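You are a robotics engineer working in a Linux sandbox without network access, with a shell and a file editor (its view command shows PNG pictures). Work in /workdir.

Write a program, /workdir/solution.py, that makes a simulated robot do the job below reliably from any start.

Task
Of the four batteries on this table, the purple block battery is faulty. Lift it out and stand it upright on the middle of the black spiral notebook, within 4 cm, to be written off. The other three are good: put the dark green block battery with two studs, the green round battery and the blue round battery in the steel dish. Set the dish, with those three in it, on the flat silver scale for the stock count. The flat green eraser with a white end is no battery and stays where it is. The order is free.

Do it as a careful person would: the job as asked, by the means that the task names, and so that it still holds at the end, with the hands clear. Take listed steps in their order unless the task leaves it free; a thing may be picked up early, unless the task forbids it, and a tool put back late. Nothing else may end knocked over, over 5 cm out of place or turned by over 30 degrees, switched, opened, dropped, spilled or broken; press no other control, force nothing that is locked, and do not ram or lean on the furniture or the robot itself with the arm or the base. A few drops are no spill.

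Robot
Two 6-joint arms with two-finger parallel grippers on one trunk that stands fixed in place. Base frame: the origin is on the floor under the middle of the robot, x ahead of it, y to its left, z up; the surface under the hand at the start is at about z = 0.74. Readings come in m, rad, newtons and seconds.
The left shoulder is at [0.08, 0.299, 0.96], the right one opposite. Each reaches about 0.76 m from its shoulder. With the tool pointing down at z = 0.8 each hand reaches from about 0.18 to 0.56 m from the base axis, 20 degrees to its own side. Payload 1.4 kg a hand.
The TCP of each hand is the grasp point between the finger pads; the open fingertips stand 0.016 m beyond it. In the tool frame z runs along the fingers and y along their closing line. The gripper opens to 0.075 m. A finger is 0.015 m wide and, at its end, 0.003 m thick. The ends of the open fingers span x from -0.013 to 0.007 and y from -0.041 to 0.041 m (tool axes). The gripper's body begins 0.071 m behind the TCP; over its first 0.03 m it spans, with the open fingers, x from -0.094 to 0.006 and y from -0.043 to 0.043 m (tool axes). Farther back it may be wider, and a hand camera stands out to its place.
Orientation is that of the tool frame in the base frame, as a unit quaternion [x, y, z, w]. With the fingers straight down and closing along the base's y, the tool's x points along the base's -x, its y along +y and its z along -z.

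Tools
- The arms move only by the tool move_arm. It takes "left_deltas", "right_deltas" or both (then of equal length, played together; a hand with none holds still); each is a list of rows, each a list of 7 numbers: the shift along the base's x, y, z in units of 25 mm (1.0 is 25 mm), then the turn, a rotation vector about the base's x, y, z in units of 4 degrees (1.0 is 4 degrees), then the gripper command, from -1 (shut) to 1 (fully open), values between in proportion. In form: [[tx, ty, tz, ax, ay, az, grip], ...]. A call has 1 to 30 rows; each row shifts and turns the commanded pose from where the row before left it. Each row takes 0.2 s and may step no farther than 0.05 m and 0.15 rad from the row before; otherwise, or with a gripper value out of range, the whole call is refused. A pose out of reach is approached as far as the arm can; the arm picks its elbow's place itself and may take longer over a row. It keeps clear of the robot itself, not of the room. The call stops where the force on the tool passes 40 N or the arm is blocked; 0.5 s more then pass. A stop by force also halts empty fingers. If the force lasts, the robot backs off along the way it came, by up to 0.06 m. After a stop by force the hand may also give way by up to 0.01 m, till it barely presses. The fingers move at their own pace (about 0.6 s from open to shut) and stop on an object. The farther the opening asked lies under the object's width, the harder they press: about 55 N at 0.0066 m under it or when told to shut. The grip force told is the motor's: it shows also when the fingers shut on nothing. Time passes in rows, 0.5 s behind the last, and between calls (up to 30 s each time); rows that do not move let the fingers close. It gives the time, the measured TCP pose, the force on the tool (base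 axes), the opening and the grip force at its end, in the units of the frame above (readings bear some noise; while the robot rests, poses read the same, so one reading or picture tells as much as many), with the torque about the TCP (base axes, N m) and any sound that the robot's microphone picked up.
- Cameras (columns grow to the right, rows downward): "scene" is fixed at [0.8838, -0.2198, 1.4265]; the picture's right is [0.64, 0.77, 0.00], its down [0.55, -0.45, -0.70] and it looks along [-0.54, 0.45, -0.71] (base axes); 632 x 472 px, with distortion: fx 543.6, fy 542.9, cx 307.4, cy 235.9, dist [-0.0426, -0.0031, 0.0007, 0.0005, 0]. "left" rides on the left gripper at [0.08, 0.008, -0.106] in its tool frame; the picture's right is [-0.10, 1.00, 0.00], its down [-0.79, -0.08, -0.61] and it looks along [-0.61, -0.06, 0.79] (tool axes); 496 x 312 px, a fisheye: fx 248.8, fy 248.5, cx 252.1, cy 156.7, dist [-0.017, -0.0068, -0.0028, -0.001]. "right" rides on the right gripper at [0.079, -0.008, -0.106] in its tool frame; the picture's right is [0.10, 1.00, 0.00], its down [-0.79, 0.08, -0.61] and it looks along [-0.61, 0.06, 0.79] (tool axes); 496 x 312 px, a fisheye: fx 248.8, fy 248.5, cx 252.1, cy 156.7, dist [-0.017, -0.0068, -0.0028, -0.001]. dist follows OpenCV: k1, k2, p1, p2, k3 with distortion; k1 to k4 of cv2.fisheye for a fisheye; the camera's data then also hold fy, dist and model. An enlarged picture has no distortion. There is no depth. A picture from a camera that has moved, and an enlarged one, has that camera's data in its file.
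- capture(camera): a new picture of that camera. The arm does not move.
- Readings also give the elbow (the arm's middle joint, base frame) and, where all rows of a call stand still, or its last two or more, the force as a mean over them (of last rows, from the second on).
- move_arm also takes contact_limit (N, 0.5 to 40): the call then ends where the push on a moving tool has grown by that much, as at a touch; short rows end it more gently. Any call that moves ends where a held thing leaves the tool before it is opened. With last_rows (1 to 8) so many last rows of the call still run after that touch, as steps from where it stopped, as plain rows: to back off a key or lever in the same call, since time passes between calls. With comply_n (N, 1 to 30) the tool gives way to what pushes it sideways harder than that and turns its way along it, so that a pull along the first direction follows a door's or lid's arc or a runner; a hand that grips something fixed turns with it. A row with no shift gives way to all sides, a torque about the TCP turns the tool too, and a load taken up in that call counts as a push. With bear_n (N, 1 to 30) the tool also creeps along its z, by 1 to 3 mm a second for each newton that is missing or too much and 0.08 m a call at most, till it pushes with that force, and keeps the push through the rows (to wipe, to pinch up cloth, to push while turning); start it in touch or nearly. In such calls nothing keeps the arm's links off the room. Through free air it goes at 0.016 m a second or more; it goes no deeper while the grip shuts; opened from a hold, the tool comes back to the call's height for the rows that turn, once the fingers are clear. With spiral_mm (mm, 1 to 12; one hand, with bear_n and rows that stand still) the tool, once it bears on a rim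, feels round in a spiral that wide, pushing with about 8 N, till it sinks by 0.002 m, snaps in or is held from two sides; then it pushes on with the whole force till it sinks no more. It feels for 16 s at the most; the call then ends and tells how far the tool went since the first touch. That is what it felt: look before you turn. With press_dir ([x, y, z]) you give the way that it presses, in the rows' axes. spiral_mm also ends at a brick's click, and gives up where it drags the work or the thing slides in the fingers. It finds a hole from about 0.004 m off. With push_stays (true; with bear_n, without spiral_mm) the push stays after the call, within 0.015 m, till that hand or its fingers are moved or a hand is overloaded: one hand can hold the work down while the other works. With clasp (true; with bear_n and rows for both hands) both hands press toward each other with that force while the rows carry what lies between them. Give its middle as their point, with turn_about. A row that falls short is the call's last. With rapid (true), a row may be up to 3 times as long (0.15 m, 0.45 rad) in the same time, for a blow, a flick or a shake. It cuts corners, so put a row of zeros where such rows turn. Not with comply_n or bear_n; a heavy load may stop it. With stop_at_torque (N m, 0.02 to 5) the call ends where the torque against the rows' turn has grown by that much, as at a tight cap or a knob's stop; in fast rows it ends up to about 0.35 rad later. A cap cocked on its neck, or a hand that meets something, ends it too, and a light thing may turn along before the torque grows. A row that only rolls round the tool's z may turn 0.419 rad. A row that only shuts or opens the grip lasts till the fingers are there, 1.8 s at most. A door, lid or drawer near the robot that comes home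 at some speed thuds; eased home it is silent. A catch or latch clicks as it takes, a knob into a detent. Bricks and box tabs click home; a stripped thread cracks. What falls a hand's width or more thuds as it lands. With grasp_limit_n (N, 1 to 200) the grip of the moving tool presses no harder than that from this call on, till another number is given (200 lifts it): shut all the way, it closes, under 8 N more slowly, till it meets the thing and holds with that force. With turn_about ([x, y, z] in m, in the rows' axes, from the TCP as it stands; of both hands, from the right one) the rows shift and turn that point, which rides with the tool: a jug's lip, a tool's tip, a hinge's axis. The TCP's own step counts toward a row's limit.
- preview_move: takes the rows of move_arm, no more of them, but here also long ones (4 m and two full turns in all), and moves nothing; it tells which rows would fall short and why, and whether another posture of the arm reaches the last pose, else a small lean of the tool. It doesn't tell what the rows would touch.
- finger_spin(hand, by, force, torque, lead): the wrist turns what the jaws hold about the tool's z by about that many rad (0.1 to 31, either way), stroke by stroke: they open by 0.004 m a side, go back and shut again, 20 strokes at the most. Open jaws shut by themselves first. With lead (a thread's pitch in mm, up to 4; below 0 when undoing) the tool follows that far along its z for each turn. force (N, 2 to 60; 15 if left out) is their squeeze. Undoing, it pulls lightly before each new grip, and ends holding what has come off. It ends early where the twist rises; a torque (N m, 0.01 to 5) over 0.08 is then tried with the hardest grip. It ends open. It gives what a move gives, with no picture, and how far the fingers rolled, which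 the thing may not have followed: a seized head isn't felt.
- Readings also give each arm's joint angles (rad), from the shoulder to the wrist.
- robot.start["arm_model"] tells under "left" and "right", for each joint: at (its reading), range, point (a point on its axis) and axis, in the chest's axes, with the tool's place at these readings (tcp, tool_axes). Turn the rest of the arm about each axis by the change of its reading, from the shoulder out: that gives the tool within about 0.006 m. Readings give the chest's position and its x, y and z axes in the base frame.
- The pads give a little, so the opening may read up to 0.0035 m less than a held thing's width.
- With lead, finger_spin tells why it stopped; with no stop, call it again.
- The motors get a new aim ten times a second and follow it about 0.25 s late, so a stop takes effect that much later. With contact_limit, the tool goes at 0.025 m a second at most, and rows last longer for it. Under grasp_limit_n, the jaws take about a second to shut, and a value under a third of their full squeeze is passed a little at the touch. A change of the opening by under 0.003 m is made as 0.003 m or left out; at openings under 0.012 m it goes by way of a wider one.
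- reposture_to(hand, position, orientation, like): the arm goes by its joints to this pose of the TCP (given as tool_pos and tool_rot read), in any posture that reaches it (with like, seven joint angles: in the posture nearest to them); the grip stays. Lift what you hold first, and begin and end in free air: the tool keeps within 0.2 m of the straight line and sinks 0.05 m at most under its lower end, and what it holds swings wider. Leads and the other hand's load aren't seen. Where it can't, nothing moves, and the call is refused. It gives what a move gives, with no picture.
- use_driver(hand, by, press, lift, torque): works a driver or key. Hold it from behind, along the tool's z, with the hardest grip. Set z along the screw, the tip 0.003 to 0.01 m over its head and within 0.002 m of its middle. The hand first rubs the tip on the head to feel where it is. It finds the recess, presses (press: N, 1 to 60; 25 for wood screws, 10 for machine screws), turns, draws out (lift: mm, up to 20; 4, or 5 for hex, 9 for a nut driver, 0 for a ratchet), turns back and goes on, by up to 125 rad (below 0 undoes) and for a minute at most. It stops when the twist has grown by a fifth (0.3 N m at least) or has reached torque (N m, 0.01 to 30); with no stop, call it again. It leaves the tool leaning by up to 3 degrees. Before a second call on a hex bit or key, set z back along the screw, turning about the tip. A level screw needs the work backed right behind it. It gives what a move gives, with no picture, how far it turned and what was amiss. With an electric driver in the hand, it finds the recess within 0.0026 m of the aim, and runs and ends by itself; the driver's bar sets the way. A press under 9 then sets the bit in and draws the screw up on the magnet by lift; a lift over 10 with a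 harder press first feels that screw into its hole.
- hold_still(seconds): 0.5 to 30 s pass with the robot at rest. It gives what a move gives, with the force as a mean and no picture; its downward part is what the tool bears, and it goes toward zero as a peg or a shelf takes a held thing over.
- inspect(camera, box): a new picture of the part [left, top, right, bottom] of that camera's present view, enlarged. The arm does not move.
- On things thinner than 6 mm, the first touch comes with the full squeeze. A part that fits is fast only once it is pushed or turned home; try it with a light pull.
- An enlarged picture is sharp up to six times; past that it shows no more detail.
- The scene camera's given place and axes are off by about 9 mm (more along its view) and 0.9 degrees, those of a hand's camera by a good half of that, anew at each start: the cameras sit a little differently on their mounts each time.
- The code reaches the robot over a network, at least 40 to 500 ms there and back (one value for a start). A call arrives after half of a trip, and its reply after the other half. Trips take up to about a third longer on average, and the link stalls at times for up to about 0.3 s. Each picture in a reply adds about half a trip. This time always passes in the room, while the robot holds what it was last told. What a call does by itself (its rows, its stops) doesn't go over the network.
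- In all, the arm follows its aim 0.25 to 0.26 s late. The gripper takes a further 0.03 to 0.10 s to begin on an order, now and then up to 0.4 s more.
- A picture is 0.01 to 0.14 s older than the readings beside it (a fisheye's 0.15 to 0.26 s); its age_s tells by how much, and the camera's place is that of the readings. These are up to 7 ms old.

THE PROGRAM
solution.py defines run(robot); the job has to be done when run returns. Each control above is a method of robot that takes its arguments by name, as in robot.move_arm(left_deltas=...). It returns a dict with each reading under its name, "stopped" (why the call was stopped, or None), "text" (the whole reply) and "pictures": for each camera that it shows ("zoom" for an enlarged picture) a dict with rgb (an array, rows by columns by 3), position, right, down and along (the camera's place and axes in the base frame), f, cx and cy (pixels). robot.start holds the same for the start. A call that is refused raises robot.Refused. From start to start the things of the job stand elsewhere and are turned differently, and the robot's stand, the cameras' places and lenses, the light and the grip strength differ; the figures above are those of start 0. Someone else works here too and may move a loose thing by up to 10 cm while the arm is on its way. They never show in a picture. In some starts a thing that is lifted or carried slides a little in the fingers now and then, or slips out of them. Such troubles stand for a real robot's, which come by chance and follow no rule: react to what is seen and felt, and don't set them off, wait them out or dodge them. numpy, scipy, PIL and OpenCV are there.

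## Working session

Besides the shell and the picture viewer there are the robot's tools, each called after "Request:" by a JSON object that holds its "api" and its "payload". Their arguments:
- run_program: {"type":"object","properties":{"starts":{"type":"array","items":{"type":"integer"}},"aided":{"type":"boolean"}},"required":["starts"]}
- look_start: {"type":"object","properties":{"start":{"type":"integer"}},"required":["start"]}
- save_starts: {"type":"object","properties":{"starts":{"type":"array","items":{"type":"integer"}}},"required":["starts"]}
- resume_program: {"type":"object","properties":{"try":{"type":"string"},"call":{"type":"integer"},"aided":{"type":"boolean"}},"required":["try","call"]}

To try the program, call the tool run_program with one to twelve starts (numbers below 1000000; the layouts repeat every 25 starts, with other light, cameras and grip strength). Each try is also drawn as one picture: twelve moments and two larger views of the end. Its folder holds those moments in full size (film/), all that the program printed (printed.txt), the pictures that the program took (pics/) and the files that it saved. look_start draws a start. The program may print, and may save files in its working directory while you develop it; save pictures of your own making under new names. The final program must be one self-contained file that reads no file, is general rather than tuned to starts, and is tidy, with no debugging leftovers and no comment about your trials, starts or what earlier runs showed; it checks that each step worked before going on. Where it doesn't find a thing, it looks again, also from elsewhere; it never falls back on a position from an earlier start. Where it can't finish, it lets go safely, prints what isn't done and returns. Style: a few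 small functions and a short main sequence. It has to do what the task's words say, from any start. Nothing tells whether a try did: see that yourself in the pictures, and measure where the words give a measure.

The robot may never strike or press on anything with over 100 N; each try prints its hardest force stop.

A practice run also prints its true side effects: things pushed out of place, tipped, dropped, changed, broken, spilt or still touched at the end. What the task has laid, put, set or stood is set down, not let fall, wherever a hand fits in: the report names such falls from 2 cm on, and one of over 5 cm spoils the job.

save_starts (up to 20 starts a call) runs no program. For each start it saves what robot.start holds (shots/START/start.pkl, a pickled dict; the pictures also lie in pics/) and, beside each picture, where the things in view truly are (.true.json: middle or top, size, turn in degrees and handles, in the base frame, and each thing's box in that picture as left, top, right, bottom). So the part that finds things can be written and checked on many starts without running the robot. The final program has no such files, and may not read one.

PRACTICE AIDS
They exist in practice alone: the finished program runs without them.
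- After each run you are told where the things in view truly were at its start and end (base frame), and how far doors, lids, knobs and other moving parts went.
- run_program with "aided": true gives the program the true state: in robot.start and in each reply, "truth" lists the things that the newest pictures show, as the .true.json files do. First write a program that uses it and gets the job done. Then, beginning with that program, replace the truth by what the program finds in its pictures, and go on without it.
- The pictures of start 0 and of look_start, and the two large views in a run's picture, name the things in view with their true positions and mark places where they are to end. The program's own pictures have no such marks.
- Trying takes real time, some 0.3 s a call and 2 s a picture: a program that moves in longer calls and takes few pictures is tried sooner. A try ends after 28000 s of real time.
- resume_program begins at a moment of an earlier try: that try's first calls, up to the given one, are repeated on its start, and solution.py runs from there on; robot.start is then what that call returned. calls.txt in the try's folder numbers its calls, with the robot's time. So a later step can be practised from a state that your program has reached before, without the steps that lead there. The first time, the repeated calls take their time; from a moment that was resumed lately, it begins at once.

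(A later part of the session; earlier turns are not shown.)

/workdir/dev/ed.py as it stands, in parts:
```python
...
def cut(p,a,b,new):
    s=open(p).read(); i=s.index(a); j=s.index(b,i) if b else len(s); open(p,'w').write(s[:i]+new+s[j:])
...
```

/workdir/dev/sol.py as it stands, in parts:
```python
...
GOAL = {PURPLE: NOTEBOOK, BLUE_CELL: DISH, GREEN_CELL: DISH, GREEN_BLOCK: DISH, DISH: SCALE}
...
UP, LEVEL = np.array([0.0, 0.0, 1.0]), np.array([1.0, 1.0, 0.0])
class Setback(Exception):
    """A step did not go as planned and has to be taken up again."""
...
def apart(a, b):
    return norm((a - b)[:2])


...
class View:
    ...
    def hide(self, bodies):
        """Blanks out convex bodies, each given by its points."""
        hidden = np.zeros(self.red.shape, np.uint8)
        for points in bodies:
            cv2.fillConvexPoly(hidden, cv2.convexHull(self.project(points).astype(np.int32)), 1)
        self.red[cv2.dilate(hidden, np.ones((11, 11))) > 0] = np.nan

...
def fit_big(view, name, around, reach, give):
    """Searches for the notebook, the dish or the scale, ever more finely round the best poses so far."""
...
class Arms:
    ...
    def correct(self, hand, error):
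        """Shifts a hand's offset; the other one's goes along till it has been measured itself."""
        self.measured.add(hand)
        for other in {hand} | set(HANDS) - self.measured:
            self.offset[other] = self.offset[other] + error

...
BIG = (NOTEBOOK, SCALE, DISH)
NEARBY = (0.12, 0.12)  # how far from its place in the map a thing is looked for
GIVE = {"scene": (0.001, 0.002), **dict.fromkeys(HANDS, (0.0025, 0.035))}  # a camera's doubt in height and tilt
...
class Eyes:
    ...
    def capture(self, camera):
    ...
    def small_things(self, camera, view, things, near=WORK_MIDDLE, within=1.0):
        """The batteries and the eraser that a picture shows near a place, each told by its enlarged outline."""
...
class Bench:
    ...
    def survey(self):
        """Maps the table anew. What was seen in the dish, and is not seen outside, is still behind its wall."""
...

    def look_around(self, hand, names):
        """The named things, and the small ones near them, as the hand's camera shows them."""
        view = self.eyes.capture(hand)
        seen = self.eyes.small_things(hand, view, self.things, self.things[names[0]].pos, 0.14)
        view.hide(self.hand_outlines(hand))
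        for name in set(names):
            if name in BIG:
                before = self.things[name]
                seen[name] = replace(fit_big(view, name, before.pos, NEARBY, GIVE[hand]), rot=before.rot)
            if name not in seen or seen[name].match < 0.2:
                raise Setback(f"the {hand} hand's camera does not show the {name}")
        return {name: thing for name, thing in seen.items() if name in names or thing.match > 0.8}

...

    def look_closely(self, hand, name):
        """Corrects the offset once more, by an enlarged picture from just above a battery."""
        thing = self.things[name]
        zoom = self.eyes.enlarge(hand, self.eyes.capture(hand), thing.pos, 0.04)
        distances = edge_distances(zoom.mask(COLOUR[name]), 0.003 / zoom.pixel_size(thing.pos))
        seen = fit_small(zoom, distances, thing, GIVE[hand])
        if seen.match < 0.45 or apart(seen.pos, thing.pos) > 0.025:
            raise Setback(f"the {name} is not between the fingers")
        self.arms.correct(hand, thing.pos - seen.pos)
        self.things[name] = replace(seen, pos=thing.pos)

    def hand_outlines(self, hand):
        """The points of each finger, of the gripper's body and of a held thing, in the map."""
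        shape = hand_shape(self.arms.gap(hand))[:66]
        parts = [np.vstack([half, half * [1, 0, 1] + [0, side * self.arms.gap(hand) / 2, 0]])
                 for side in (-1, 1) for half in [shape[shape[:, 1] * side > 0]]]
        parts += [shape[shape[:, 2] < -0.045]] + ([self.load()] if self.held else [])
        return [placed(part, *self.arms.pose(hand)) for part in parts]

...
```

```bash
cd /workdir; cat src/d_arms.py src/e_finding.py; cat dev/hook.py dev/build.sh dev/story.sh dev/ed.py
```

```text
# ---------------------------------------------------------------- moving

class Arms:
    """Both arms, commanded in the map's frame, which lies by an offset from the frame of each arm's readings."""

    def __init__(self, robot):
        self.robot, self.readings = robot, robot.start
        self.offset, self.measured = dict.fromkeys(HANDS, np.zeros(3)), set()
        self.opening = dict.fromkeys(HANDS, OPEN)
        self.failures = {hand: [] for hand in HANDS}

    def note_failure(self):
        for hand in HANDS:
            self.failures[hand].append(self.pose(hand))

    def correct(self, hand, error):
        """Shifts a hand's offset; the other one's goes along till it has been measured itself."""
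        self.measured.add(hand)
        for other in {hand} | set(HANDS) - self.measured:
            self.offset[other] = self.offset[other] + error

    def pose(self, hand):
        rot = Rotation.from_quat(self.readings[hand + "_tool_rot"]).as_matrix()
        return self.readings[hand + "_tool_pos"] + self.offset[hand], rot

    def height(self, hand):
        return self.pose(hand)[0][2]

    def gap(self, hand):
        return self.readings[hand + "_finger_gap"]

    def shoulder(self, hand):
        x, y, _ = self.robot.start["arm_model"][hand]["point"][0]
        return self.robot.start["chest position"] + self.offset[hand] + [x, y, 0]

    def follow(self, hand, places, rots, **feeling):
        """Goes through the poses, a row each. Only a move that feels its way may be stopped."""
        pos, rot = self.pose(hand)
        spins = Rotation.from_matrix(rots @ np.transpose([rot, *rots[:-1]], (0, 2, 1))).as_rotvec(degrees=True)
        grips = np.full(len(places), 2 * self.opening[hand] / OPEN - 1)
        rows = np.c_[np.diff([pos, *places], axis=0) / 0.025, spins / 4, grips]
        for part in np.array_split(rows, (len(rows) + 29) // 30):
            self.readings = self.robot.move_arm(**{hand + "_deltas": part.tolist()}, **feeling)
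            if self.readings["stopped"] and feeling:
                return
            if self.readings["stopped"]:
                raise Setback(f"the {hand} arm was {self.readings['stopped']}")

    def head_for(self, hand, pos, rot, step=0.015, **feeling):
        places, rots = way(self.shoulder(hand), self.pose(hand), (pos, rot), step)
        self.follow(hand, places[1:], rots[1:], **feeling)

    def stay(self, hand, rows, **feeling):
        self.follow(hand, *(np.array([part] * rows) for part in self.pose(hand)), **feeling)

    def set_fingers(self, hand, opening):
        self.opening[hand] = opening
        self.stay(hand, 2)

    def hover(self, hand, pos, rot, within):
        """Goes to a pose nearby, or stays above it, and makes up for what the soft joints fall short."""
        for attempt in range(5):
            if attempt and apart(self.pose(hand)[0], pos) < within and self.height(hand) > pos[2] - 0.006:
                break
            self.head_for(hand, at_level(pos, max(pos[2], self.height(hand))), rot)

    def rise(self, hand, height):
        """Goes straight up, by small steps at first, since a load bends the arm before it comes along."""
        pos, rot = self.pose(hand)
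        for step in (0.025, 0.03, 0.1, 0.1, 0.1):
            if self.height(hand) < height - 0.008:
                self.head_for(hand, at_level(pos, min(height, self.height(hand) + step)), rot)

    def lower(self, hand, pos, rot):
        """Sinks gently to a pose, making up for its drift stage by stage, unless something is in the way."""
        for _ in range(3 + int((self.height(hand) - pos[2]) / 0.02)):
            if self.height(hand) < pos[2] + 0.004 or self.readings[hand + "_force"][2] > 6:
                break
            self.head_for(hand, at_level(pos, max(pos[2], self.height(hand) - 0.028)), rot, 0.005, contact_limit=12)

    def touch(self, hand, lowest):
        """Creeps down till the hand, or what it holds, bears on something, and then eases the push."""
        before = np.inf
        while lowest < self.height(hand) < before - 0.003:
            before = self.height(hand)
            self.stay(hand, 12, bear_n=4, press_dir=[0, 0, -1])
        self.stay(hand, 12, bear_n=1, press_dir=[0, 0, -1])

    def travel(self, hand, pos, rot, things, load=None):
        """Goes up and across to above a pose, just high enough to clear the things. load: its points in tool axes."""
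        shape = hand_shape(max(self.opening[hand], self.gap(hand)))
        shape, step, least = (shape, 0.04, 0.085) if load is None else (np.vstack([shape, load]), 0.018, 0.055)
        clearance = 0.025 + (0.005 if load is None else 0.12 * np.ptp(load, axis=0).max())
        places, rots = way(self.shoulder(hand), self.pose(hand), (pos, rot), step)
        lifts = np.arange(0, 0.2, 0.004)
        points = placed(shape, places + lifts[:, None, None] * UP, rots)
        clear = (points[..., 2].min(-1) > TABLE + least) & (room(things, points, hollow=False) > clearance)
        steps = abs(np.subtract.outer(*[np.arange(len(places))] * 2))
        places[:, 2] = np.max(places[:, 2] + lifts[clear.argmax(0)] - 0.6 * step * np.maximum(steps - 1, 0), 1)
        self.rise(hand, places[0, 2])
        self.follow(hand, places, rots)
        return places[-1]

    def park(self, things, but=None):
        """Swings both hands aside, out of the scene camera's sight lines."""
        for hand, heading in zip(HANDS, (1.65, -1.65)):
            pos, rot = self.shoulder(hand) + turn(UP, heading) @ [0.26, 0, -0.02], turn(UP, heading) @ DOWN
            if hand != but and norm(self.pose(hand)[0] - pos) > 0.08:
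                self.travel(hand, pos, rot, things)


# ---------------------------------------------------------------- finding

BIG = (NOTEBOOK, SCALE, DISH)
NEARBY = (0.12, 0.12)  # how far from its place in the map a thing is looked for
GIVE = {"scene": (0.001, 0.002), **dict.fromkeys(HANDS, (0.0025, 0.035))}  # a camera's doubt in height and tilt


def floor_at(things, point):
    """The height of the topmost surface at a place."""
    return max([TABLE] + [things[name].surface for name in BIG if name in things and things[name].covers(point)])


def patches(view, colour):
    """Where over the table the picture shows patches of a colour that are about a battery's size."""
    mask = cv2.morphologyEx(view.mask(colour), cv2.MORPH_CLOSE, np.ones((3, 3)))
    _, _, stats, centres = cv2.connectedComponentsWithStats(mask)
    for area, centre in zip(stats[1:, 4], centres[1:]):
        ray = view.ray(centre)
        place = view.at_height(ray, TABLE + 0.015)
        if ray[2] < 0 and all(abs(place - WORK_MIDDLE)[:2] < WORK_REACH):
            if 4e-5 < area * view.pixel_size(place) ** 2 < 4e-3:
                yield place


def readings_of(view, colour, place, things, camera):
    """How well each small thing of this colour, resting any way, explains the patch at a place."""
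    distances, ray = edge_distances(view.mask(colour), 0.003 / view.pixel_size(place)), place - view.origin
    for name in (name for name in COLOUR if COLOUR[name] == colour):
        for rest, yaw in product(resting_turns(name), np.arange(4) * np.pi / 4):
            height = abs(rest[2]) @ HALF[name]
            pos = view.at_height(ray, floor_at(things, view.at_height(ray, TABLE + 0.01 + height)) + height)
            fit = fit_small(view, distances, Thing(name, pos, turn(UP, yaw) @ rest), GIVE[camera])
            yield studs_first(view, fit, things.get(name)) if name in BLOCKS else fit


def is_like(thing, other):
    """Whether a thing is about where, and rests as, it was expected."""
    return other is not None and apart(thing.pos, other.pos) < 0.05 and abs(thing.pos - other.pos)[2] < 0.003


def explains(view, thing, fit):
    """Whether a thing already accounts for the patch of colour to which another one was fitted."""
    sight = view.at_height(fit.pos - view.origin, np.linspace(thing.bottom, thing.top, 12)[:, None])
    return COLOUR[thing.name] == COLOUR[fit.name] and thing.distance(sight, hollow=False).min() < 0.002


class Eyes:
    """The three cameras; all that they find is given in the map's frame."""

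    def __init__(self, robot, arms):
        self.robot, self.arms, pictures = robot, arms, robot.start["pictures"]
        self.gains = {camera: white_balance(picture) for camera, picture in pictures.items()}
        self.brightest = {hand: pictures[hand]["rgb"].max(2) for hand in HANDS}
        self.mount = {hand: np.zeros(3) for hand in HANDS}

    def view_of(self, camera, picture):
        shift = self.arms.offset[camera] + self.arms.pose(camera)[1] @ self.mount[camera] if camera in HANDS else 0
        return View(picture, self.gains[camera], shift)

    def capture(self, camera):
        picture = self.robot.capture(camera=camera)["pictures"][camera]
        if camera in HANDS and self.arms.gap(camera) > OPEN - 0.002:
            self.brightest[camera] = np.maximum(self.brightest[camera], picture["rgb"].max(2))
            stated = View(picture, shift=self.arms.offset[camera])
            error = mount_error(stated, self.brightest[camera], *self.arms.pose(camera))
            self.mount[camera] = self.mount[camera] if error is None else error
        return self.view_of(camera, picture)

    def enlarge(self, camera, view, place, radius):
        half = min(radius / view.pixel_size(place), view.size[1] / 2)
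        middle = np.clip(view.project(place), half, view.size - half)
        box = np.r_[middle - half, middle + half].astype(int).tolist()
        return self.view_of(camera, self.robot.inspect(camera=camera, box=box)["pictures"]["zoom"])

    def small_things(self, camera, view, things, near=WORK_MIDDLE, within=1.0):
        """The batteries and the eraser that a picture shows near a place, each told by its enlarged outline."""
        fits, zooms, found = [], [], {}
        for colour in ("green", "blue", "purple"):
            for place in (place for place in patches(view, colour) if apart(place, near) < within):
                zoom = next((zoom for zoom in zooms if zoom.shows(place, 0.035)), None)
                if zoom is None:
                    zoom = self.enlarge(camera, view, place, 0.06)
                    zooms.append(zoom)
                fits += readings_of(zoom, colour, place, things, camera)
        trust = 0.1 if camera in HANDS else 0  # in what the map says
        for fit in sorted(fits, key=lambda fit: -fit.match - trust * is_like(fit, things.get(fit.name))):
            if fit.match > 0.55 and not any(explains(view, thing, fit) for thing in found.values()):
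                found.setdefault(fit.name, fit)
        return found

    def big_things(self, camera, view, known, found):
        """Adds the notebook, the scale and the dish to what is found, as far as a picture shows them."""
        for name in (name for name in BIG if name not in found):
            fits = [fit_big(view, name, WORK_MIDDLE + UP * HALF[name], WORK_REACH, GIVE[camera])]
            if name == DISH and SCALE in found:
                fits.append(fit_big(view, name, found[SCALE].middle + UP * HALF[name], (0.08, 0.08), GIVE[camera]))
            best = max(fits, key=lambda fit: fit.match - 10 * abs(floor_at(found, fit.pos) - fit.bottom))
            if best.match > 0.3:
                found[name] = facing(view, best, known.get(name)) if name == SCALE else best




# ================================================================ development hook
import pickle, time, traceback
_run, LOG = run, []
np.set_printoptions(precision=4, suppress=True, linewidth=200)


_trace, _print = open('trace.txt', 'w'), print


def print(*a):
    _print(*a, file=_trace, flush=True)
    if str(a[0]).startswith(('Setback', 'Not done', 'The job', 'Traceback', 'real time', 'NO PLAN')):
        _print(*a)


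def _desc(t):
    tilt = '' if abs(t.rot[2, 2]) > .9 else ' LYING z=%s' % t.rot[:, 2].round(1)
    tilt += ' UPSIDE DOWN' * bool(t.rot[2, 2] < -.5)
    return '%s %s yaw %.0f m %.2f%s' % (t.name, t.pos.round(4), np.degrees(np.arctan2(t.rot[1, 0], t.rot[0, 0])), t.match, tilt)


class _Spy:
    def __init__(s, robot):
        s.r, s.start, s.Refused, s.n = robot, robot.start, robot.Refused, 0

    def __getattr__(s, name):
        def call(**k):
            r = getattr(s.r, name)(**k); s.n += 1
            LOG.append((name, k, {a: b for a, b in r.items() if a != 'pictures'}, {c: {a: b for a, b in p.items() if a != 'rgb'} for c, p in (r.get('pictures') or {}).items()}))
            if name == 'move_arm':
                h = 'left' if 'left_deltas' in k else 'right'; d = np.array(k[h + '_deltas'])
                print('  #%d %s n=%d d=%s g=%.2f %s-> t=%.1f %s F%s gap %.4f %s %s' % (s.n, h[0], len(d), (d[:, :3].sum(0) * 25).round(1), d[-1, 6], k.get('contact_limit', 'B' * ('bear_n' in k)), r['clock'], r[h + '_tool_pos'], r[h + '_force'], r[h + '_finger_gap'], (r['stopped'] or '').replace('the force on the tool changed by as much as was asked; the commanded pose now lies on the row\'s line, as far along as the tool got', 'limit'), 'OUT OF REACH' if 'out of reach' in r['text'] else ''))
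            else:
                print('  #%d %s %s' % (s.n, name, k))
                if name == 'capture' and 'truth' in r:
                    print('      TRUE', '; '.join('%s %s t%s' % (t['name'].split()[0], t['centre'], t.get('tilt')) for t in r['truth'] if 'size' in t and 'centre' in t))
            return r
        return call


def _wrap(cls, name, after):
    f = getattr(cls, name)
    def g(self, *a, **k):
        r = f(self, *a, **k); after(self, r, *a); return r
    setattr(cls, name, g)


def _show(title, things):
    print(title); [print('     ', _desc(t)) for t in things.values()]


_wrap(Bench, 'survey', lambda b, r: _show('SURVEY offset %s' % b.arms.offset, b.things))
_wrap(Bench, 'line_up', lambda b, r, h, n: print('LINE UP', _desc(b.things[n]), 'offset', b.arms.offset[h], 'mount', b.eyes.mount[h]))
_wrap(Bench, 'look_closely', lambda b, r, h, n: print('CLOSE', _desc(b.things[n]), 'offset', b.arms.offset[h]))
_wrap(Bench, 'aim', lambda b, r, g: print('AIM', _desc(b.things[g.name]), 'was', g.pos, '->', _desc(r), 'offset', b.arms.offset[b.held[1].hand], 'held at', b.things[b.held[0]].pos))
_wrap(Bench, 'set_down', lambda b, r, s: print('SET DOWN miss %.4f' % r, 'xy', b.arms.pose(b.held[1].hand)[0] - b.held[1].at(s.pos, s.rot)[0]))
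_wrap(Bench, 'grip', lambda b, r, n, h: print('GRIPPED', n, 'err', b.arms.pose(h.hand)[0] - h.at(b.things[n].pos, b.things[n].rot)[0]))
_wrap(Eyes, 'small_things', lambda e, r, c, *a: _show('  seen by ' + c, r))
_choose = choose


def choose(arms, things, name, hands=HANDS):
    t0 = time.process_time(); plan = _choose(arms, things, name, hands); t = things[name]
    if plan is None:
        print('NO PLAN', name); return None
    hold, spot, goal, cost = plan
    pos, rot = hold.at(t.pos, t.rot); p2, r2 = hold.at(spot.pos, spot.rot)
    print('PLAN', name, hold.hand, 'pos', pos, 'z', rot[:, 2].round(2), 'y', rot[:, 1].round(2), 'gap %.3f' % hold.gap, '->', p2, 'z', r2[:, 2].round(2), 'y', r2[:, 1].round(2), goal and goal.name, 'cost %.1f' % cost, '%.1fs' % (time.process_time() - t0))
    return plan


def run(robot):
    t0 = time.time()
    if SABOTAGE and isinstance(SABOTAGE[0], list):
        SABOTAGE[:] = SABOTAGE[int(abs(robot.start['right_tool_pos'][1]) * 1e4) % len(SABOTAGE)]
        _print('sabotage', SABOTAGE)
    pickle.dump({**robot.start, 'pictures': {c: {a: b for a, b in p.items() if a != 'rgb'} for c, p in robot.start['pictures'].items()}}, open('start.pkl', 'wb'))
    try:
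        _run(_Spy(robot))
    except Exception:
        print(traceback.format_exc())
    print('real time %.0f s, cpu %.0f s' % (time.time() - t0, time.process_time()))
    pickle.dump(LOG, open('log.pkl', 'wb'))


_carry = Bench.carry


def _sabotage(self, spot):
    name, hold = self.held
    _carry(self, spot)
    if name in SABOTAGE:
        SABOTAGE.remove(name)
        pos, rot = self.arms.pose(hold.hand)
        if name in BLOCKS:
            self.arms.head_for(hold.hand, pos, rot @ turn([0, 1, 0], -0.6 if pos[0] * 1e4 % 2 < 1 else 0.5))
        self.arms.set_fingers(hold.hand, 0.05)
        self.arms.set_fingers(hold.hand, 0)
        raise Setback('sabotage ' + name)


Bench.carry = _sabotage
_small = Eyes.small_things


def _blind(self, camera, *a):
    found = _small(self, camera, *a)
    return {n: t for n, t in found.items() if camera != 'scene' or 'blind ' + n not in SABOTAGE}


Eyes.small_things = _blind
#!/bin/bash
cd /workdir; cat src/[a-z]_*.py > dev/sol.py
if [ "$1" = debug ]; then cat dev/sol.py dev/hook.py > solution.py; echo "SABOTAGE = [$2]" >> solution.py; elif [ "$1" = final ]; then cp dev/sol.py solution.py; fi
#!/bin/bash
# story.sh run word: the map entries, plans and setbacks that concern one thing
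awk -v w="$2" '/^SURVEY/{s="SURVEY";next} /seen by/{s=$3;next} /^  #/{c=$1;s=""} /^      [a-z]/&&$0~w{sub(/^ */,"");l=c" "s": "$0} /^(PLAN|LINE UP|CLOSE|GRIPPED|NO PLAN)/&&$0~w||/^(Setback|SET DOWN)/{l=$0} l{gsub(/ battery/,"",l);gsub(/  +/," ",l);sub(/offset.*/,"",l);print l;l=""}' /workdir/runs/$1/trace.txt | sed -E 's/ y \[[^]]*\]//g'
def sub(p,a,b,n=1):
    s=open(p).read(); assert a in s,(p,a); open(p,'w').write(s.replace(a,b) if n==0 else s.replace(a,b,n))
def cut(p,a,b,new):
    s=open(p).read(); i=s.index(a); j=s.index(b,i) if b else len(s); open(p,'w').write(s[:i]+new+s[j:])
A,B,C,D,E,F=['/workdir/src/'+n for n in('a_things.py','b_seeing.py','c_planning.py','d_arms.py','e_finding.py','f_job.py')]
H='/workdir/dev/hook.py'
```

```bash
cd /workdir; for s in 126 134; do echo "== $s"; cat runs/013_start$s/printed.txt | head -40; done; bash dev/story.sh 013_start126 "green round" | tail -40
```

```text
== 126
sabotage ['blue round battery', 'green block battery', 'blind green round battery']
Setback: sabotage blue round battery
Setback: sabotage green block battery
Setback: the left hand's camera does not show the blue round battery
Setback: the left hand's camera does not show the blue round battery
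Setback: the left hand's camera does not show the blue round battery
Setback: the left hand's camera does not show the blue round battery
Setback: the left hand's camera does not show the blue round battery
Setback: the left hand's camera does not show the blue round battery
Setback: the left hand's camera does not show the blue round battery
Setback: the left hand's camera does not show the blue round battery
Setback: the left hand's camera does not show the blue round battery
Setback: the left hand's camera does not show the blue round battery
Setback: the green block battery is 3 cm from where it was expected
NO PLAN blue round battery
Setback: the dish is 3 cm from where it was expected
NO PLAN blue round battery
Setback: the blue round battery is 3 cm from where it was expected
NO PLAN blue round battery
Setback: from close by there is no safe way to take the blue round battery
NO PLAN blue round battery
Not done: the green round battery is not seen on or in the dish
real time 968 s, cpu 171 s
== 134
sabotage ['blue round battery', 'green block battery', 'blind green round battery']
Setback: sabotage blue round battery
Setback: the right hand's camera does not show the blue round battery
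Setback: the right hand's camera does not show the blue round battery
Setback: the right hand's camera does not show the blue round battery
Setback: the right hand's camera does not show the blue round battery
Setback: the right hand's camera does not show the blue round battery
Setback: the right hand's camera does not show the blue round battery
Setback: sabotage green block battery
Setback: the left hand's camera does not show the blue round battery
Setback: the left hand's camera does not show the blue round battery
Setback: the left hand's camera does not show the blue round battery
Setback: the right hand's camera does not show the blue round battery
Not done: the green round battery is not seen on or in the dish
real time 862 s, cpu 110 s
#260 SURVEY: green round [0.4685 0.1015 0.7471] yaw 128 m 0.86
PLAN green round left pos [0.4672 0.1005 0.7591] z [ 0.16 0.13 -0.98] gap 0.075 -> [0.4085 0.0506 0.7591] z [ 0.19 -0.08 -0.98] None cost 10.4 8.6s
#263 left: green round [0.4584 0.0812 0.7471] yaw 130 m 0.99
Setback: the left hand's camera does not show the blue round
#270 scene: green round [0.4556 0.078 0.7471] yaw 126 m 0.98
#275 left: green round [0.4686 0.1021 0.7471] yaw 129 m 0.87
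#275 SURVEY: green round [0.4686 0.1021 0.7471] yaw 129 m 0.87
#285 scene: green round [0.4556 0.078 0.7471] yaw 126 m 0.98
#290 left: green round [0.4686 0.1005 0.7471] yaw 128 m 0.86
#290 SURVEY: green round [0.4686 0.1005 0.7471] yaw 128 m 0.86
Setback: the green block is 3 cm from where it was expected
#297 scene: green round [0.4556 0.0779 0.7471] yaw 126 m 0.98
#302 left: green round [0.468 0.1024 0.7471] yaw 129 m 0.87
#302 SURVEY: green round [0.468 0.1024 0.7471] yaw 129 m 0.87
SET DOWN miss -0.0061 xy [ 0.0106 0.0049 -0.0061]
#370 scene: green round [0.4556 0.078 0.7471] yaw 126 m 0.98
#375 left: green round [0.4682 0.1029 0.7471] yaw 129 m 0.86
#375 SURVEY: green round [0.4682 0.1029 0.7471] yaw 129 m 0.86
#387 scene: green round [0.4557 0.0779 0.7471] yaw 126 m 0.98
#391 left: green round [0.4691 0.1019 0.7471] yaw 129 m 0.86
#391 SURVEY: green round [0.4691 0.1019 0.7471] yaw 129 m 0.86
Setback: the dish is 3 cm from where it was expected
#398 scene: green round [0.4557 0.0779 0.7471] yaw 126 m 0.98
#403 left: green round [0.4688 0.1017 0.7471] yaw 128 m 0.87
#403 SURVEY: green round [0.4688 0.1017 0.7471] yaw 128 m 0.87
SET DOWN miss 0.0100 xy [0.0062 0.0019 0.01 ]
#452 scene: green round [0.4556 0.078 0.7471] yaw 126 m 0.98
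#456 left: green round [0.4683 0.1022 0.7471] yaw 129 m 0.87
#456 SURVEY: green round [0.4683 0.1022 0.7471] yaw 129 m 0.87
#466 scene: green round [0.4556 0.078 0.7471] yaw 126 m 0.97
#470 left: green round [0.4693 0.1012 0.7471] yaw 129 m 0.86
#470 SURVEY: green round [0.4693 0.1012 0.7471] yaw 129 m 0.86
Setback: the blue round is 3 cm from where it was expected
#476 scene: green round [0.4555 0.078 0.7471] yaw 126 m 0.98
#481 left: green round [0.4684 0.1023 0.7471] yaw 128 m 0.85
#481 SURVEY: green round [0.4684 0.1023 0.7471] yaw 128 m 0.85
Setback: from close by there is no safe way to take the blue round
#491 scene: green round [0.4556 0.078 0.7471] yaw 126 m 0.97
#495 left: green round [0.4691 0.1014 0.7471] yaw 129 m 0.85
#495 SURVEY: green round [0.4691 0.1014 0.7471] yaw 129 m 0.85
```

```bash
cd /workdir; ls runs/013_start131 runs/013_start131/film; for s in 129 131 135 137 138 140; do echo "== $s"; cat runs/013_start$s/printed.txt | cut -c1-120 | uniq -c | head -30; done
```

```text
runs/013_start131:
calls.txt
film
film.png
log.pkl
pics
printed.txt
solution.py
start.pkl
trace.txt

runs/013_start131/film:
00_0s.png
01_44s.png
02_79s.png
03_141s.png
04_236s.png
05_370s.png
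06_488s.png
07_643s.png
08_746s.png
09_854s.png
10_981s.png
11_1078s.png
== 129
      1 sabotage ['blue round battery', 'green block battery', 'blind green round battery']
      1 Setback: the purple block battery is 3 cm from where it was expected
      1 Setback: sabotage blue round battery
      1 Setback: sabotage green block battery
      1 The job is done.
      1 real time 721 s, cpu 92 s
== 131
      1 sabotage ['purple block battery', 'green round battery', 'blind blue round battery']
      1 Setback: sabotage purple block battery
      1 Setback: sabotage green round battery
      2 Setback: the left hand's camera does not show the green round battery
      1 Setback: the right hand's camera does not show the green round battery
      2 Setback: the left hand's camera does not show the green round battery
      4 Setback: the right hand's camera does not show the green round battery
      1 Not done: the blue round battery is not seen on or in the dish
      1 real time 1250 s, cpu 268 s
== 135
      1 sabotage ['purple block battery', 'green round battery', 'blind blue round battery']
      1 Setback: the purple block battery is 4 cm from where it was expected
      1 Setback: sabotage purple block battery
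      1 Setback: sabotage green round battery
      2 Setback: the purple block battery is 3 cm from where it was expected
      1 Setback: the purple block battery is 5 cm from where it was expected
      1 Setback: the left hand's camera does not show the notebook
      6 Setback: the right hand's camera does not show the green round battery
      1 Setback: the left hand's camera does not show the green round battery
      1 NO PLAN green round battery
      2 Setback: the right hand's camera does not show the green round battery
      1 Not done: the purple block battery is not seen on or in the notebook
      1 real time 1195 s, cpu 229 s
== 137
      1 sabotage ['blue round battery', 'green block battery', 'blind green round battery']
      1 NO PLAN blue round battery
      1 NO PLAN green round battery
      1 NO PLAN blue round battery
      1 NO PLAN green round battery
      1 Setback: sabotage green block battery
      1 NO PLAN blue round battery
      1 NO PLAN green round battery
      1 Setback: the green block battery is 3 cm from where it was expected
      1 NO PLAN blue round battery
      1 NO PLAN green round battery
      1 NO PLAN green block battery
      1 Setback: the blue round battery is 3 cm from where it was expected
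      1 Setback: sabotage blue round battery
      1 Setback: the right hand's camera does not show the green block battery
      4 Setback: the left hand's camera does not show the green block battery
      1 Setback: the right hand's camera does not show the green block battery
      2 Setback: the left hand's camera does not show the green block battery
      1 Setback: the right hand's camera does not show the green block battery
      1 Setback: the left hand's camera does not show the green block battery
      1 Not done: the green round battery is not seen on or in the dish
      1 real time 1311 s, cpu 276 s
== 138
      1 sabotage ['purple block battery', 'green round battery', 'blind blue round battery']
      1 Setback: sabotage purple block battery
      1 Setback: sabotage green round battery
      1 The job is done.
      1 real time 634 s, cpu 74 s
== 140
      1 sabotage ['purple block battery', 'green round battery', 'blind blue round battery']
      1 Setback: sabotage purple block battery
      1 Setback: the green round battery is 3 cm from where it was expected
      1 Setback: sabotage green round battery
      1 The job is done.
      1 real time 920 s, cpu 143 s
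```

```bash
cd /workdir; grep -v '^  #' runs/013_start137/trace.txt | grep -v TRUE | awk '/seen by/{skip=1;next} /^[A-Z]/{skip=0} !skip' | cut -c1-190 | head -90
```

```text
SURVEY offset {'left': array([0., 0., 0.]), 'right': array([0., 0., 0.])}
      purple block battery [0.3846 0.0563 0.7625] yaw 126 m 1.04
      green round battery [0.4445 0.0795 0.7471] yaw 92 m 0.85
      green block battery [ 0.3984 -0.1104  0.7625] yaw 111 m 0.96
      eraser [ 0.4138 -0.2659  0.746 ] yaw 90 m 0.99
      blue round battery [ 0.3357 -0.1852  0.7471] yaw 15 m 0.92
      notebook [0.477  0.2467 0.7465] yaw -116 m 0.37
      scale [ 0.5902 -0.2557  0.749 ] yaw -0 m 0.66
      dish [0.6716 0.0149 0.761 ] yaw 0 m 0.70
PLAN purple block battery left pos [0.3846 0.0563 0.774 ] z [ 0.  0. -1.] y [0.81 0.59 0.  ] gap 0.049 -> [0.477  0.2467 0.787 ] z [ 0.  0. -1.] y [ 1. -0.  0.] notebook cost 0.1 0.4s
NO PLAN blue round battery
NO PLAN green round battery
PLAN green block battery left pos [ 0.3964 -0.1051  0.7743] z [ 0.25 -0.66 -0.71] y [0.94 0.35 0.  ] gap 0.049 -> [0.6431 0.0307 0.7883] z [ 0.64 -0.29 -0.71] y [0.41 0.91 0.  ] dish cost 9.
LINE UP purple block battery [0.3846 0.0563 0.7625] yaw 123 m 0.94 offset [ 0.0142 -0.0089  0.    ] mount [ 0.0086  0.0042 -0.0049]
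PLAN purple block battery left pos [0.3846 0.0563 0.774 ] z [ 0.  0. -1.] y [0.84 0.55 0.  ] gap 0.049 -> [0.477  0.2467 0.787 ] z [ 0.  0. -1.] y [ 1. -0.  0.] notebook cost 0.1 0.1s
CLOSE purple block battery [0.3846 0.0563 0.7625] yaw 123 m 0.84 offset [ 0.0153 -0.0072  0.    ]
GRIPPED purple block battery err [-0.0014  0.0009 -0.001 ]
AIM notebook [0.4778 0.2562 0.7465] yaw -116 m 0.62 was [0.477  0.2467 0.7465] -> purple block battery [0.4778 0.2562 0.7755] yaw 90 m 1.00 offset [ 0.0153 -0.0072  0.    ] held at [0.4766 0
SET DOWN miss -0.0006 xy [ 0.0019  0.0015 -0.0006]
SURVEY offset {'left': array([ 0.0153, -0.0072,  0.    ]), 'right': array([ 0.0153, -0.0072,  0.    ])}
      purple block battery [0.4815 0.2491 0.7755] yaw 92 m 1.04
      green round battery [0.4597 0.0722 0.7471] yaw 92 m 0.85
      green block battery [ 0.3985 -0.1106  0.7625] yaw 111 m 0.96
      eraser [ 0.4137 -0.2658  0.746 ] yaw 90 m 0.99
      blue round battery [ 0.3358 -0.1852  0.7471] yaw 14 m 0.92
      notebook [0.4775 0.2468 0.7465] yaw 64 m 0.37
      scale [ 0.5903 -0.2557  0.749 ] yaw -0 m 0.64
      dish [0.6717 0.015  0.761 ] yaw 0 m 0.71
NO PLAN blue round battery
NO PLAN green round battery
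PLAN green block battery left pos [ 0.3965 -0.1053  0.7743] z [ 0.25 -0.66 -0.71] y [0.94 0.35 0.  ] gap 0.049 -> [0.6565 0.0173 0.7883] z [ 0.64 -0.29 -0.71] y [0.41 0.91 0.  ] dish cost 7.
LINE UP green block battery [ 0.3985 -0.1106  0.7625] yaw 107 m 1.10 offset [0.0115 0.0031 0.    ] mount [ 0.008   0.004  -0.0046]
PLAN green block battery left pos [ 0.3969 -0.1052  0.7743] z [ 0.21 -0.68 -0.71] y [0.96 0.3  0.  ] gap 0.049 -> [0.6502 0.0271 0.7883] z [ 0.63 -0.33 -0.71] y [0.47 0.88 0.  ] dish cost 8.
CLOSE green block battery [ 0.3985 -0.1106  0.7625] yaw 107 m 1.00 offset [0.015 0.003 0.   ]
GRIPPED green block battery err [-0.0008  0.0003 -0.0019]
Setback: sabotage green block battery
SURVEY offset {'left': array([0.015, 0.003, 0.   ]), 'right': array([0.015, 0.003, 0.   ])}
      purple block battery [0.4817 0.249  0.7755] yaw 91 m 1.04
      green round battery [0.4603 0.0814 0.7471] yaw 92 m 0.89
      eraser [ 0.4137 -0.2659  0.746 ] yaw 90 m 0.99
      blue round battery [ 0.3358 -0.1852  0.7471] yaw 15 m 0.92
      green block battery [0.6367 0.0565 0.7668] yaw -140 m 0.59 LYING z=[-0.8 -0.6 -0. ]
      notebook [0.4773 0.2469 0.7465] yaw -116 m 0.37
      scale [ 0.5903 -0.2556  0.749 ] yaw -0 m 0.66
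      dish [0.6718 0.0148 0.761 ] yaw 0 m 0.72
NO PLAN blue round battery
NO PLAN green round battery
PLAN green block battery right pos [0.6262 0.0477 0.7723] z [ 0.54  0.46 -0.71] y [-0.64  0.77  0.  ] gap 0.049 -> [ 0.4996 -0.0088  0.7583] z [ 0.54  0.46 -0.71] y [-0.64  0.77  0.  ] None 
SURVEY offset {'left': array([0.015, 0.003, 0.   ]), 'right': array([0.015, 0.003, 0.   ])}
      purple block battery [0.4814 0.2492 0.7755] yaw 92 m 1.03
      green round battery [0.46   0.0841 0.7471] yaw 92 m 0.85
      eraser [ 0.4138 -0.2659  0.746 ] yaw 90 m 0.99
      blue round battery [ 0.3358 -0.1852  0.7471] yaw 14 m 0.92
      green block battery [0.6364 0.0564 0.7668] yaw -140 m 1.00 LYING z=[-0.8 -0.6 -0. ]
      notebook [0.4774 0.2464 0.7465] yaw -116 m 0.37
      scale [ 0.5904 -0.2558  0.749 ] yaw 0 m 0.65
      dish [0.6715 0.0147 0.761 ] yaw 0 m 0.71
Setback: the green block battery is 3 cm from where it was expected
SURVEY offset {'left': array([0.015, 0.003, 0.   ]), 'right': array([-0.0153, -0.0134,  0.    ])}
      purple block battery [0.4817 0.249  0.7755] yaw 92 m 1.03
      green round battery [0.4603 0.0821 0.7471] yaw 92 m 0.87
      eraser [ 0.4138 -0.2659  0.746 ] yaw 90 m 0.99
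      blue round battery [ 0.3358 -0.1852  0.7471] yaw 14 m 0.92
      green block battery [0.6365 0.0566 0.7668] yaw -140 m 1.00 LYING z=[-0.8 -0.6 -0. ]
      notebook [0.4772 0.2467 0.7465] yaw -116 m 0.37
      scale [ 0.5903 -0.2555  0.749 ] yaw -1 m 0.64
      dish [0.6716 0.0148 0.761 ] yaw 0 m 0.72
NO PLAN blue round battery
NO PLAN green round battery
NO PLAN green block battery
PLAN dish left pos [ 0.6001 -0.0036  0.7728] z [ 0.37 -0.48 -0.79] y [0.92 0.3  0.24] gap 0.035 -> [ 0.4889 -0.0302  0.7728] z [ 0.08 -0.6  -0.79] y [ 0.95 -0.2   0.24] None cost 6.3 1.3s
LINE UP dish [0.6716 0.0148 0.761 ] yaw 0 m 0.77 offset [ 0.0055 -0.0052  0.    ] mount [ 0.0084  0.0044 -0.0048]
PLAN dish left pos [ 0.6001 -0.0036  0.7728] z [ 0.37 -0.48 -0.79] y [0.92 0.3  0.24] gap 0.035 -> [ 0.4885 -0.0684  0.7728] z [ 0.37 -0.48 -0.79] y [0.92 0.3  0.24] None cost 6.8 1.1s
LINE UP dish [0.6716 0.0148 0.761 ] yaw 0 m 0.64 offset [ 0.0096 -0.0062  0.    ] mount [ 0.0084  0.0044 -0.0048]
GRIPPED dish err [ 0.0083 -0.0016  0.0087]
SET DOWN miss 0.0109 xy [ 0.0094 -0.0073  0.0109]
SURVEY offset {'left': array([ 0.0096, -0.0062,  0.    ]), 'right': array([-0.0153, -0.0134,  0.    ])}
      purple block battery [0.4814 0.2496 0.7755] yaw 91 m 1.04
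      green round battery [0.4536 0.0736 0.7471] yaw 92 m 0.85
      eraser [ 0.4137 -0.2659  0.746 ] yaw 90 m 0.99
      blue round battery [ 0.3358 -0.1852  0.7471] yaw 15 m 0.92
      notebook [0.4772 0.2466 0.7465] yaw -116 m 0.37
      scale [ 0.5902 -0.2558  0.749 ] yaw -0 m 0.66
      dish [ 0.5658 -0.0584  0.761 ] yaw 0 m 0.62
      green block battery [ 0.5379 -0.0358  0.7668] yaw -134 m 1.00 LYING z=[-0.7 -0.7 -0. ]
PLAN blue round battery right pos [ 0.3326 -0.1861  0.7595] z [ 0.39  0.1  -0.91] y [-0.25  0.97  0.  ] gap 0.046 -> [ 0.5556 -0.0844  0.7735] z [ 0.41 -0.   -0.91] y [0.01 1.   0.  ] dish c
PLAN green round battery right pos [0.4538 0.069  0.7591] z [-0.02  0.57 -0.82] y [-1.   -0.04  0.  ] gap 0.046 -> [ 0.5684 -0.0858  0.7731] z [ 0.55  0.17 -0.82] y [-0.3   0.95  0.  ] dish 
PLAN green block battery right pos [ 0.53   -0.0438  0.7735] z [ 0.28  0.29 -0.91] y [-0.71  0.7   0.  ] gap 0.030 -> [ 0.5461 -0.0641  0.7735] z [ 0.35  0.21 -0.91] y [-0.51  0.86  0.  ] di
SURVEY offset {'left': array([ 0.0096, -0.0062,  0.    ]), 'right': array([-0.0153, -0.0134,  0.    ])}
      purple block battery [0.4814 0.2493 0.7755] yaw 92 m 1.03
```

View /workdir/runs/013_start137/film/00_0s.png

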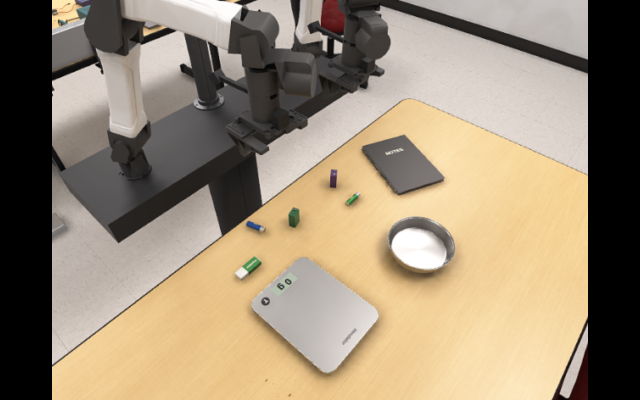

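```bash
cd /workdir; bash dev/story.sh 013_start135 "purple" | grep -v 'scene:' | uniq -f1 | cut -c1-200 | head -70
```

```text
#17 left: purple block [ 0.2992 -0.076 0.7625] yaw 133 m 1.07
#17 SURVEY: purple block [ 0.2993 -0.0567 0.7625] yaw 133 m 0.98
PLAN purple block left pos [ 0.2993 -0.0567 0.774 ] z [ 0. 0. -1.] gap 0.049 -> [0.4093 0.1991 0.787 ] z [ 0. 0. -1.] notebook cost 0.1 0.4s
#21 left: purple block [ 0.2748 -0.0829 0.7625] yaw 134 m 1.10
#38 left: purple block [ 0.2998 -0.0759 0.7625] yaw 133 m 1.08
#38 SURVEY: purple block [ 0.2994 -0.0567 0.7625] yaw 134 m 0.98
Setback: the purple block is 4 cm from where it was expected
#54 left: purple block [ 0.3232 -0.0488 0.7625] yaw 133 m 1.06
#54 SURVEY: purple block [ 0.2996 -0.0565 0.7625] yaw 134 m 0.98
PLAN purple block left pos [ 0.2996 -0.0565 0.774 ] z [ 0. 0. -1.] gap 0.049 -> [0.4084 0.1989 0.787 ] z [ 0. 0. -1.] notebook cost 0.1 0.4s
#58 left: purple block [ 0.2991 -0.0541 0.7625] yaw -45 m 1.08
LINE UP purple block [ 0.2996 -0.0565 0.7625] yaw -45 m 1.08 
PLAN purple block left pos [ 0.2996 -0.0565 0.774 ] z [ 0. 0. -1.] gap 0.049 -> [0.4084 0.1989 0.787 ] z [ 0. 0. -1.] notebook cost 0.1 0.1s
CLOSE purple block [ 0.2996 -0.0565 0.7625] yaw -45 m 0.99 
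GRIPPED purple block err [ 0.001 0.0008 -0.0032]
Setback: sabotage purple block
#89 left: purple block [0.4025 0.2572 0.7614] yaw -104 m 1.01 LYING z=[-1. 0.2 -0. ]
#95 left: purple block [0.3986 0.2319 0.7614] yaw -103 m 0.94 LYING z=[-1. 0.2 -0. ]
#95 SURVEY: purple block [0.3683 0.2139 0.7614] yaw -102 m 0.87 LYING z=[-1. 0.2 -0. ]
PLAN purple block left pos [0.3573 0.2163 0.7725] z [ 0.4 -0.09 -0.91] gap 0.058 -> [ 0.3517 -0.1425 0.7595] z [ 0.3 -0.27 -0.91] None cost 9.8 4.5s
SET DOWN miss -0.0025 xy [ 0.0029 0.0021 -0.0025]
#144 SURVEY: purple block [0.3683 0.2139 0.7614] yaw -102 m 0.87 LYING z=[-1. 0.2 -0. ]
PLAN purple block left pos [0.3589 0.2159 0.7721] z [ 0.2 -0.04 -0.98] gap 0.058 -> [0.5508 0.397 0.7591] z [ 0.2 0.06 -0.98] None cost 9.8 4.6s
Setback: sabotage green round
#175 SURVEY: purple block [0.3684 0.2139 0.7614] yaw -102 m 0.86 LYING z=[-1. 0.2 -0. ]
PLAN purple block left pos [0.3574 0.2163 0.7725] z [ 0.4 -0.08 -0.91] gap 0.058 -> [ 0.4016 -0.1425 0.7595] z [ 0.3 -0.27 -0.91] None cost 9.8 7.0s
SET DOWN miss 0.0006 xy [0.0023 0.0022 0.0006]
#214 SURVEY: purple block [0.3688 0.214 0.7614] yaw -102 m 0.86 LYING z=[-1. 0.2 -0. ]
PLAN purple block left pos [0.3578 0.2164 0.7725] z [ 0.4 -0.08 -0.91] gap 0.058 -> [0.399 0.0024 0.7595] z [ 0.4 -0.08 -0.91] None cost 9.8 6.7s
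#217 left: purple block [0.3876 0.232 0.7614] yaw 78 m 1.00 LYING z=[ 1. -0.2 0. ]
#223 SURVEY: purple block [0.3682 0.2138 0.7614] yaw -102 m 0.87 LYING z=[-1. 0.2 -0. ]
Setback: the purple block is 3 cm from where it was expected
#228 SURVEY: purple block [0.3682 0.2138 0.7614] yaw -102 m 0.87 LYING z=[-1. 0.2 -0. ]
PLAN purple block left pos [0.3572 0.2162 0.7725] z [ 0.4 -0.09 -0.91] gap 0.058 -> [ 0.4017 -0.1424 0.7595] z [ 0.3 -0.27 -0.91] None cost 9.8 6.2s
#231 left: purple block [0.371 0.2166 0.7614] yaw -103 m 1.00 LYING z=[-1. 0.2 -0. ]
LINE UP purple block [0.3682 0.2138 0.7614] yaw -103 m 1.00 LYING z=[-1. 0.2 -0. ] 
PLAN purple block left pos [0.3572 0.2163 0.7725] z [ 0.4 -0.09 -0.91] gap 0.058 -> [0.549 0.4025 0.7595] z [ 0.4 -0.09 -0.91] None cost 9.8 6.4s
CLOSE purple block [0.3682 0.2138 0.7614] yaw -102 m 1.00 LYING z=[-1. 0.2 -0. ] 
GRIPPED purple block err [-0.0001 -0.0032 0.0036]
SET DOWN miss 0.0117 xy [0.0079 0.0014 0.0117]
#262 left: purple block [0.5879 0.415 0.7484] yaw -101 m 1.04 LYING z=[-1. 0.2 -0. ]
#262 SURVEY: purple block [0.5879 0.415 0.7484] yaw -101 m 1.04 LYING z=[-1. 0.2 -0. ]
PLAN purple block left pos [0.5745 0.4177 0.7583] z [ 0.69 -0.14 -0.71] gap 0.058 -> [0.4047 0.1921 0.7892] z [ 0.35 0.61 -0.71] notebook cost 7.8 3.8s
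#265 left: purple block [0.5703 0.4063 0.7484] yaw 77 m 1.00 LYING z=[ 1. -0.2 0. ]
LINE UP purple block [0.5617 0.3944 0.7484] yaw 77 m 1.00 LYING z=[ 1. -0.2 0. ] 
PLAN purple block left pos [0.5664 0.3934 0.7595] z [ 0.4 -0.09 -0.91] gap 0.058 -> [ 0.3632 -0.0465 0.7595] z [ 0.28 0.3 -0.91] None cost 10.1 4.2s
#268 left: purple block [0.5648 0.3903 0.7484] yaw -103 m 1.05 LYING z=[-1. 0.2 -0. ]
LINE UP purple block [0.5662 0.3893 0.7484] yaw -103 m 1.05 LYING z=[-1. 0.2 -0. ] 
PLAN purple block left pos [0.5529 0.3923 0.7583] z [ 0.69 -0.16 -0.71] gap 0.058 -> [0.4097 0.2105 0.7892] z [-0. -0.71 -0.71] notebook cost 8.1 4.2s
#271 left: purple block [0.5637 0.3931 0.7484] yaw 77 m 1.00 LYING z=[ 1. -0.2 0. ]
LINE UP purple block [0.5519 0.4031 0.7484] yaw 77 m 1.00 LYING z=[ 1. -0.2 0. ] 
PLAN purple block left pos [0.5552 0.4024 0.7591] z [ 0.56 -0.12 -0.82] gap 0.058 -> [0.2607 0.4033 0.7591] z [ 0.12 0.56 -0.82] None cost 13.7 3.9s
CLOSE purple block [0.5519 0.4031 0.7484] yaw 77 m 1.00 LYING z=[ 1. -0.2 0. ] 
GRIPPED purple block err [0.004 0.0003 0.0079]
SET DOWN miss 0.0186 xy [0.0006 0.0032 0.0186]
#305 SURVEY: purple block [0.2817 0.3758 0.7528] yaw 78 m 0.82 LYING z=[0.2 1. 0. ]
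PLAN purple block left pos [0.2833 0.3836 0.758 ] z [-0. -0. -1.] gap 0.049 -> [ 0.2654 -0.0941 0.758 ] z [-0. -0. -1.] None cost 9.3 9.0s
#308 left: purple block [0.2623 0.403 0.7484] yaw -12 m 1.01 LYING z=[-0.2 -1. 0. ]
#315 SURVEY: purple block [0.2754 0.3757 0.7484] yaw 169 m 0.83 LYING z=[0.2 1. 0. ]
Setback: the purple block is 3 cm from where it was expected
#320 SURVEY: purple block [0.2818 0.3759 0.7528] yaw 78 m 0.82 LYING z=[0.2 1. 0. ]
PLAN purple block left pos [0.2835 0.3837 0.758 ] z [ 0. 0. -1.] gap 0.049 -> [0.4041 0.4054 0.758 ] z [ 0. 0. -1.] None cost 9.3 6.9s
#323 left: purple block [0.2818 0.3809 0.7484] yaw -12 m 1.02 LYING z=[-0.2 -1. -0. ]
LINE UP purple block [0.2818 0.3759 0.7484] yaw -12 m 1.02 LYING z=[-0.2 -1. -0. ] 
PLAN purple block left pos [0.2798 0.3664 0.7591] z [ 0.04 0.2 -0.98] gap 0.058 -> [ 0.2621 -0.1406 0.7591] z [-0.04 -0.2 -0.98] None cost 9.8 6.9s
CLOSE purple block [0.2818 0.3759 0.7484] yaw -12 m 0.93 LYING z=[-0.2 -1. -0. ] 
GRIPPED purple block err [0.0049 0.0002 0.0011]
SET DOWN miss 0.0064 xy [-0.0006 -0.0028 0.0064]
#357 SURVEY: purple block [ 0.286 -0.1008 0.7484] yaw 164 m 0.75 LYING z=[0.3 1. 0. ]
PLAN purple block left pos [ 0.2897 -0.0877 0.7583] z [-0.19 -0.68 -0.71] gap 0.058 -> [0.4101 0.2105 0.7892] z [-0. -0.71 -0.71] notebook cost 7.8 9.8s
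```

```bash
cd /workdir; python - <<'EOF'
import sys; sys.path.insert(0,'dev')
from ed import *
cut(F,"    def look_around(self, hand, names):","    def look_closely(",'''    def look_around(self, hand, name, mark):
        """The named thing, a landmark and the small things near them, as far as the hand's camera shows them."""
        view = self.eyes.capture(hand)
        seen = self.eyes.small_things(hand, view, self.things, self.things[name].pos, 0.14)
        view.hide(self.hand_outlines(hand))
        for big in {name, mark.name} & set(BIG):
            before = self.things[big]
            seen[big] = replace(fit_big(view, big, before.pos, NEARBY, GIVE[hand]), rot=before.rot)
        seen = {it.name: it for it in seen.values() if it.match > (0.25 if it.name in (name, mark.name) else 0.8)}
        if name not in seen:
            raise Setback(f"the {hand} hand's camera does not show the {name}")
        return seen

    def line_up(self, hand, name):
        """Corrects the arm's offset by its view of a landmark; a great surprise is checked by a survey."""
        mark = self.things[name if name in self.landmarks else GOAL[name]]
        seen = self.look_around(hand, name, mark)
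        surprise = (mark.pos - seen.get(mark.name, mark).pos) * LEVEL
        if norm(surprise) > 0.025:
            self.survey()
            if mark.name in self.things and apart(self.things[mark.name].pos, mark.pos) < 0.01:
                self.arms.correct(hand, surprise)
            raise Setback(f"the {mark.name} is {norm(surprise) * 100:.0f} cm from where it was expected")
        self.arms.correct(hand, surprise)
        self.things.update({other: replace(thing, pos=thing.pos + surprise) for other, thing in seen.items()})

''')
EOF
bash dev/build.sh debug ""; tail -3 solution.py; python -c "import solution"; awk 'length>120' dev/sol.py
```

```text
Eyes.small_things = _blind
SABOTAGE = []
    return view.sample(cv2.distanceTransform(np.uint8(gaps), cv2.DIST_L2, 5), face, 0).max() * view.pixel_size(block.pos)
    """A plan that takes a thing straight to its goal or, if that is awkward, to a better place on the table; else None."""
            self.things.update(self.eyes.small_things(hold.hand, self.eyes.capture(hold.hand), self.things, spot.pos, 0.1))
```

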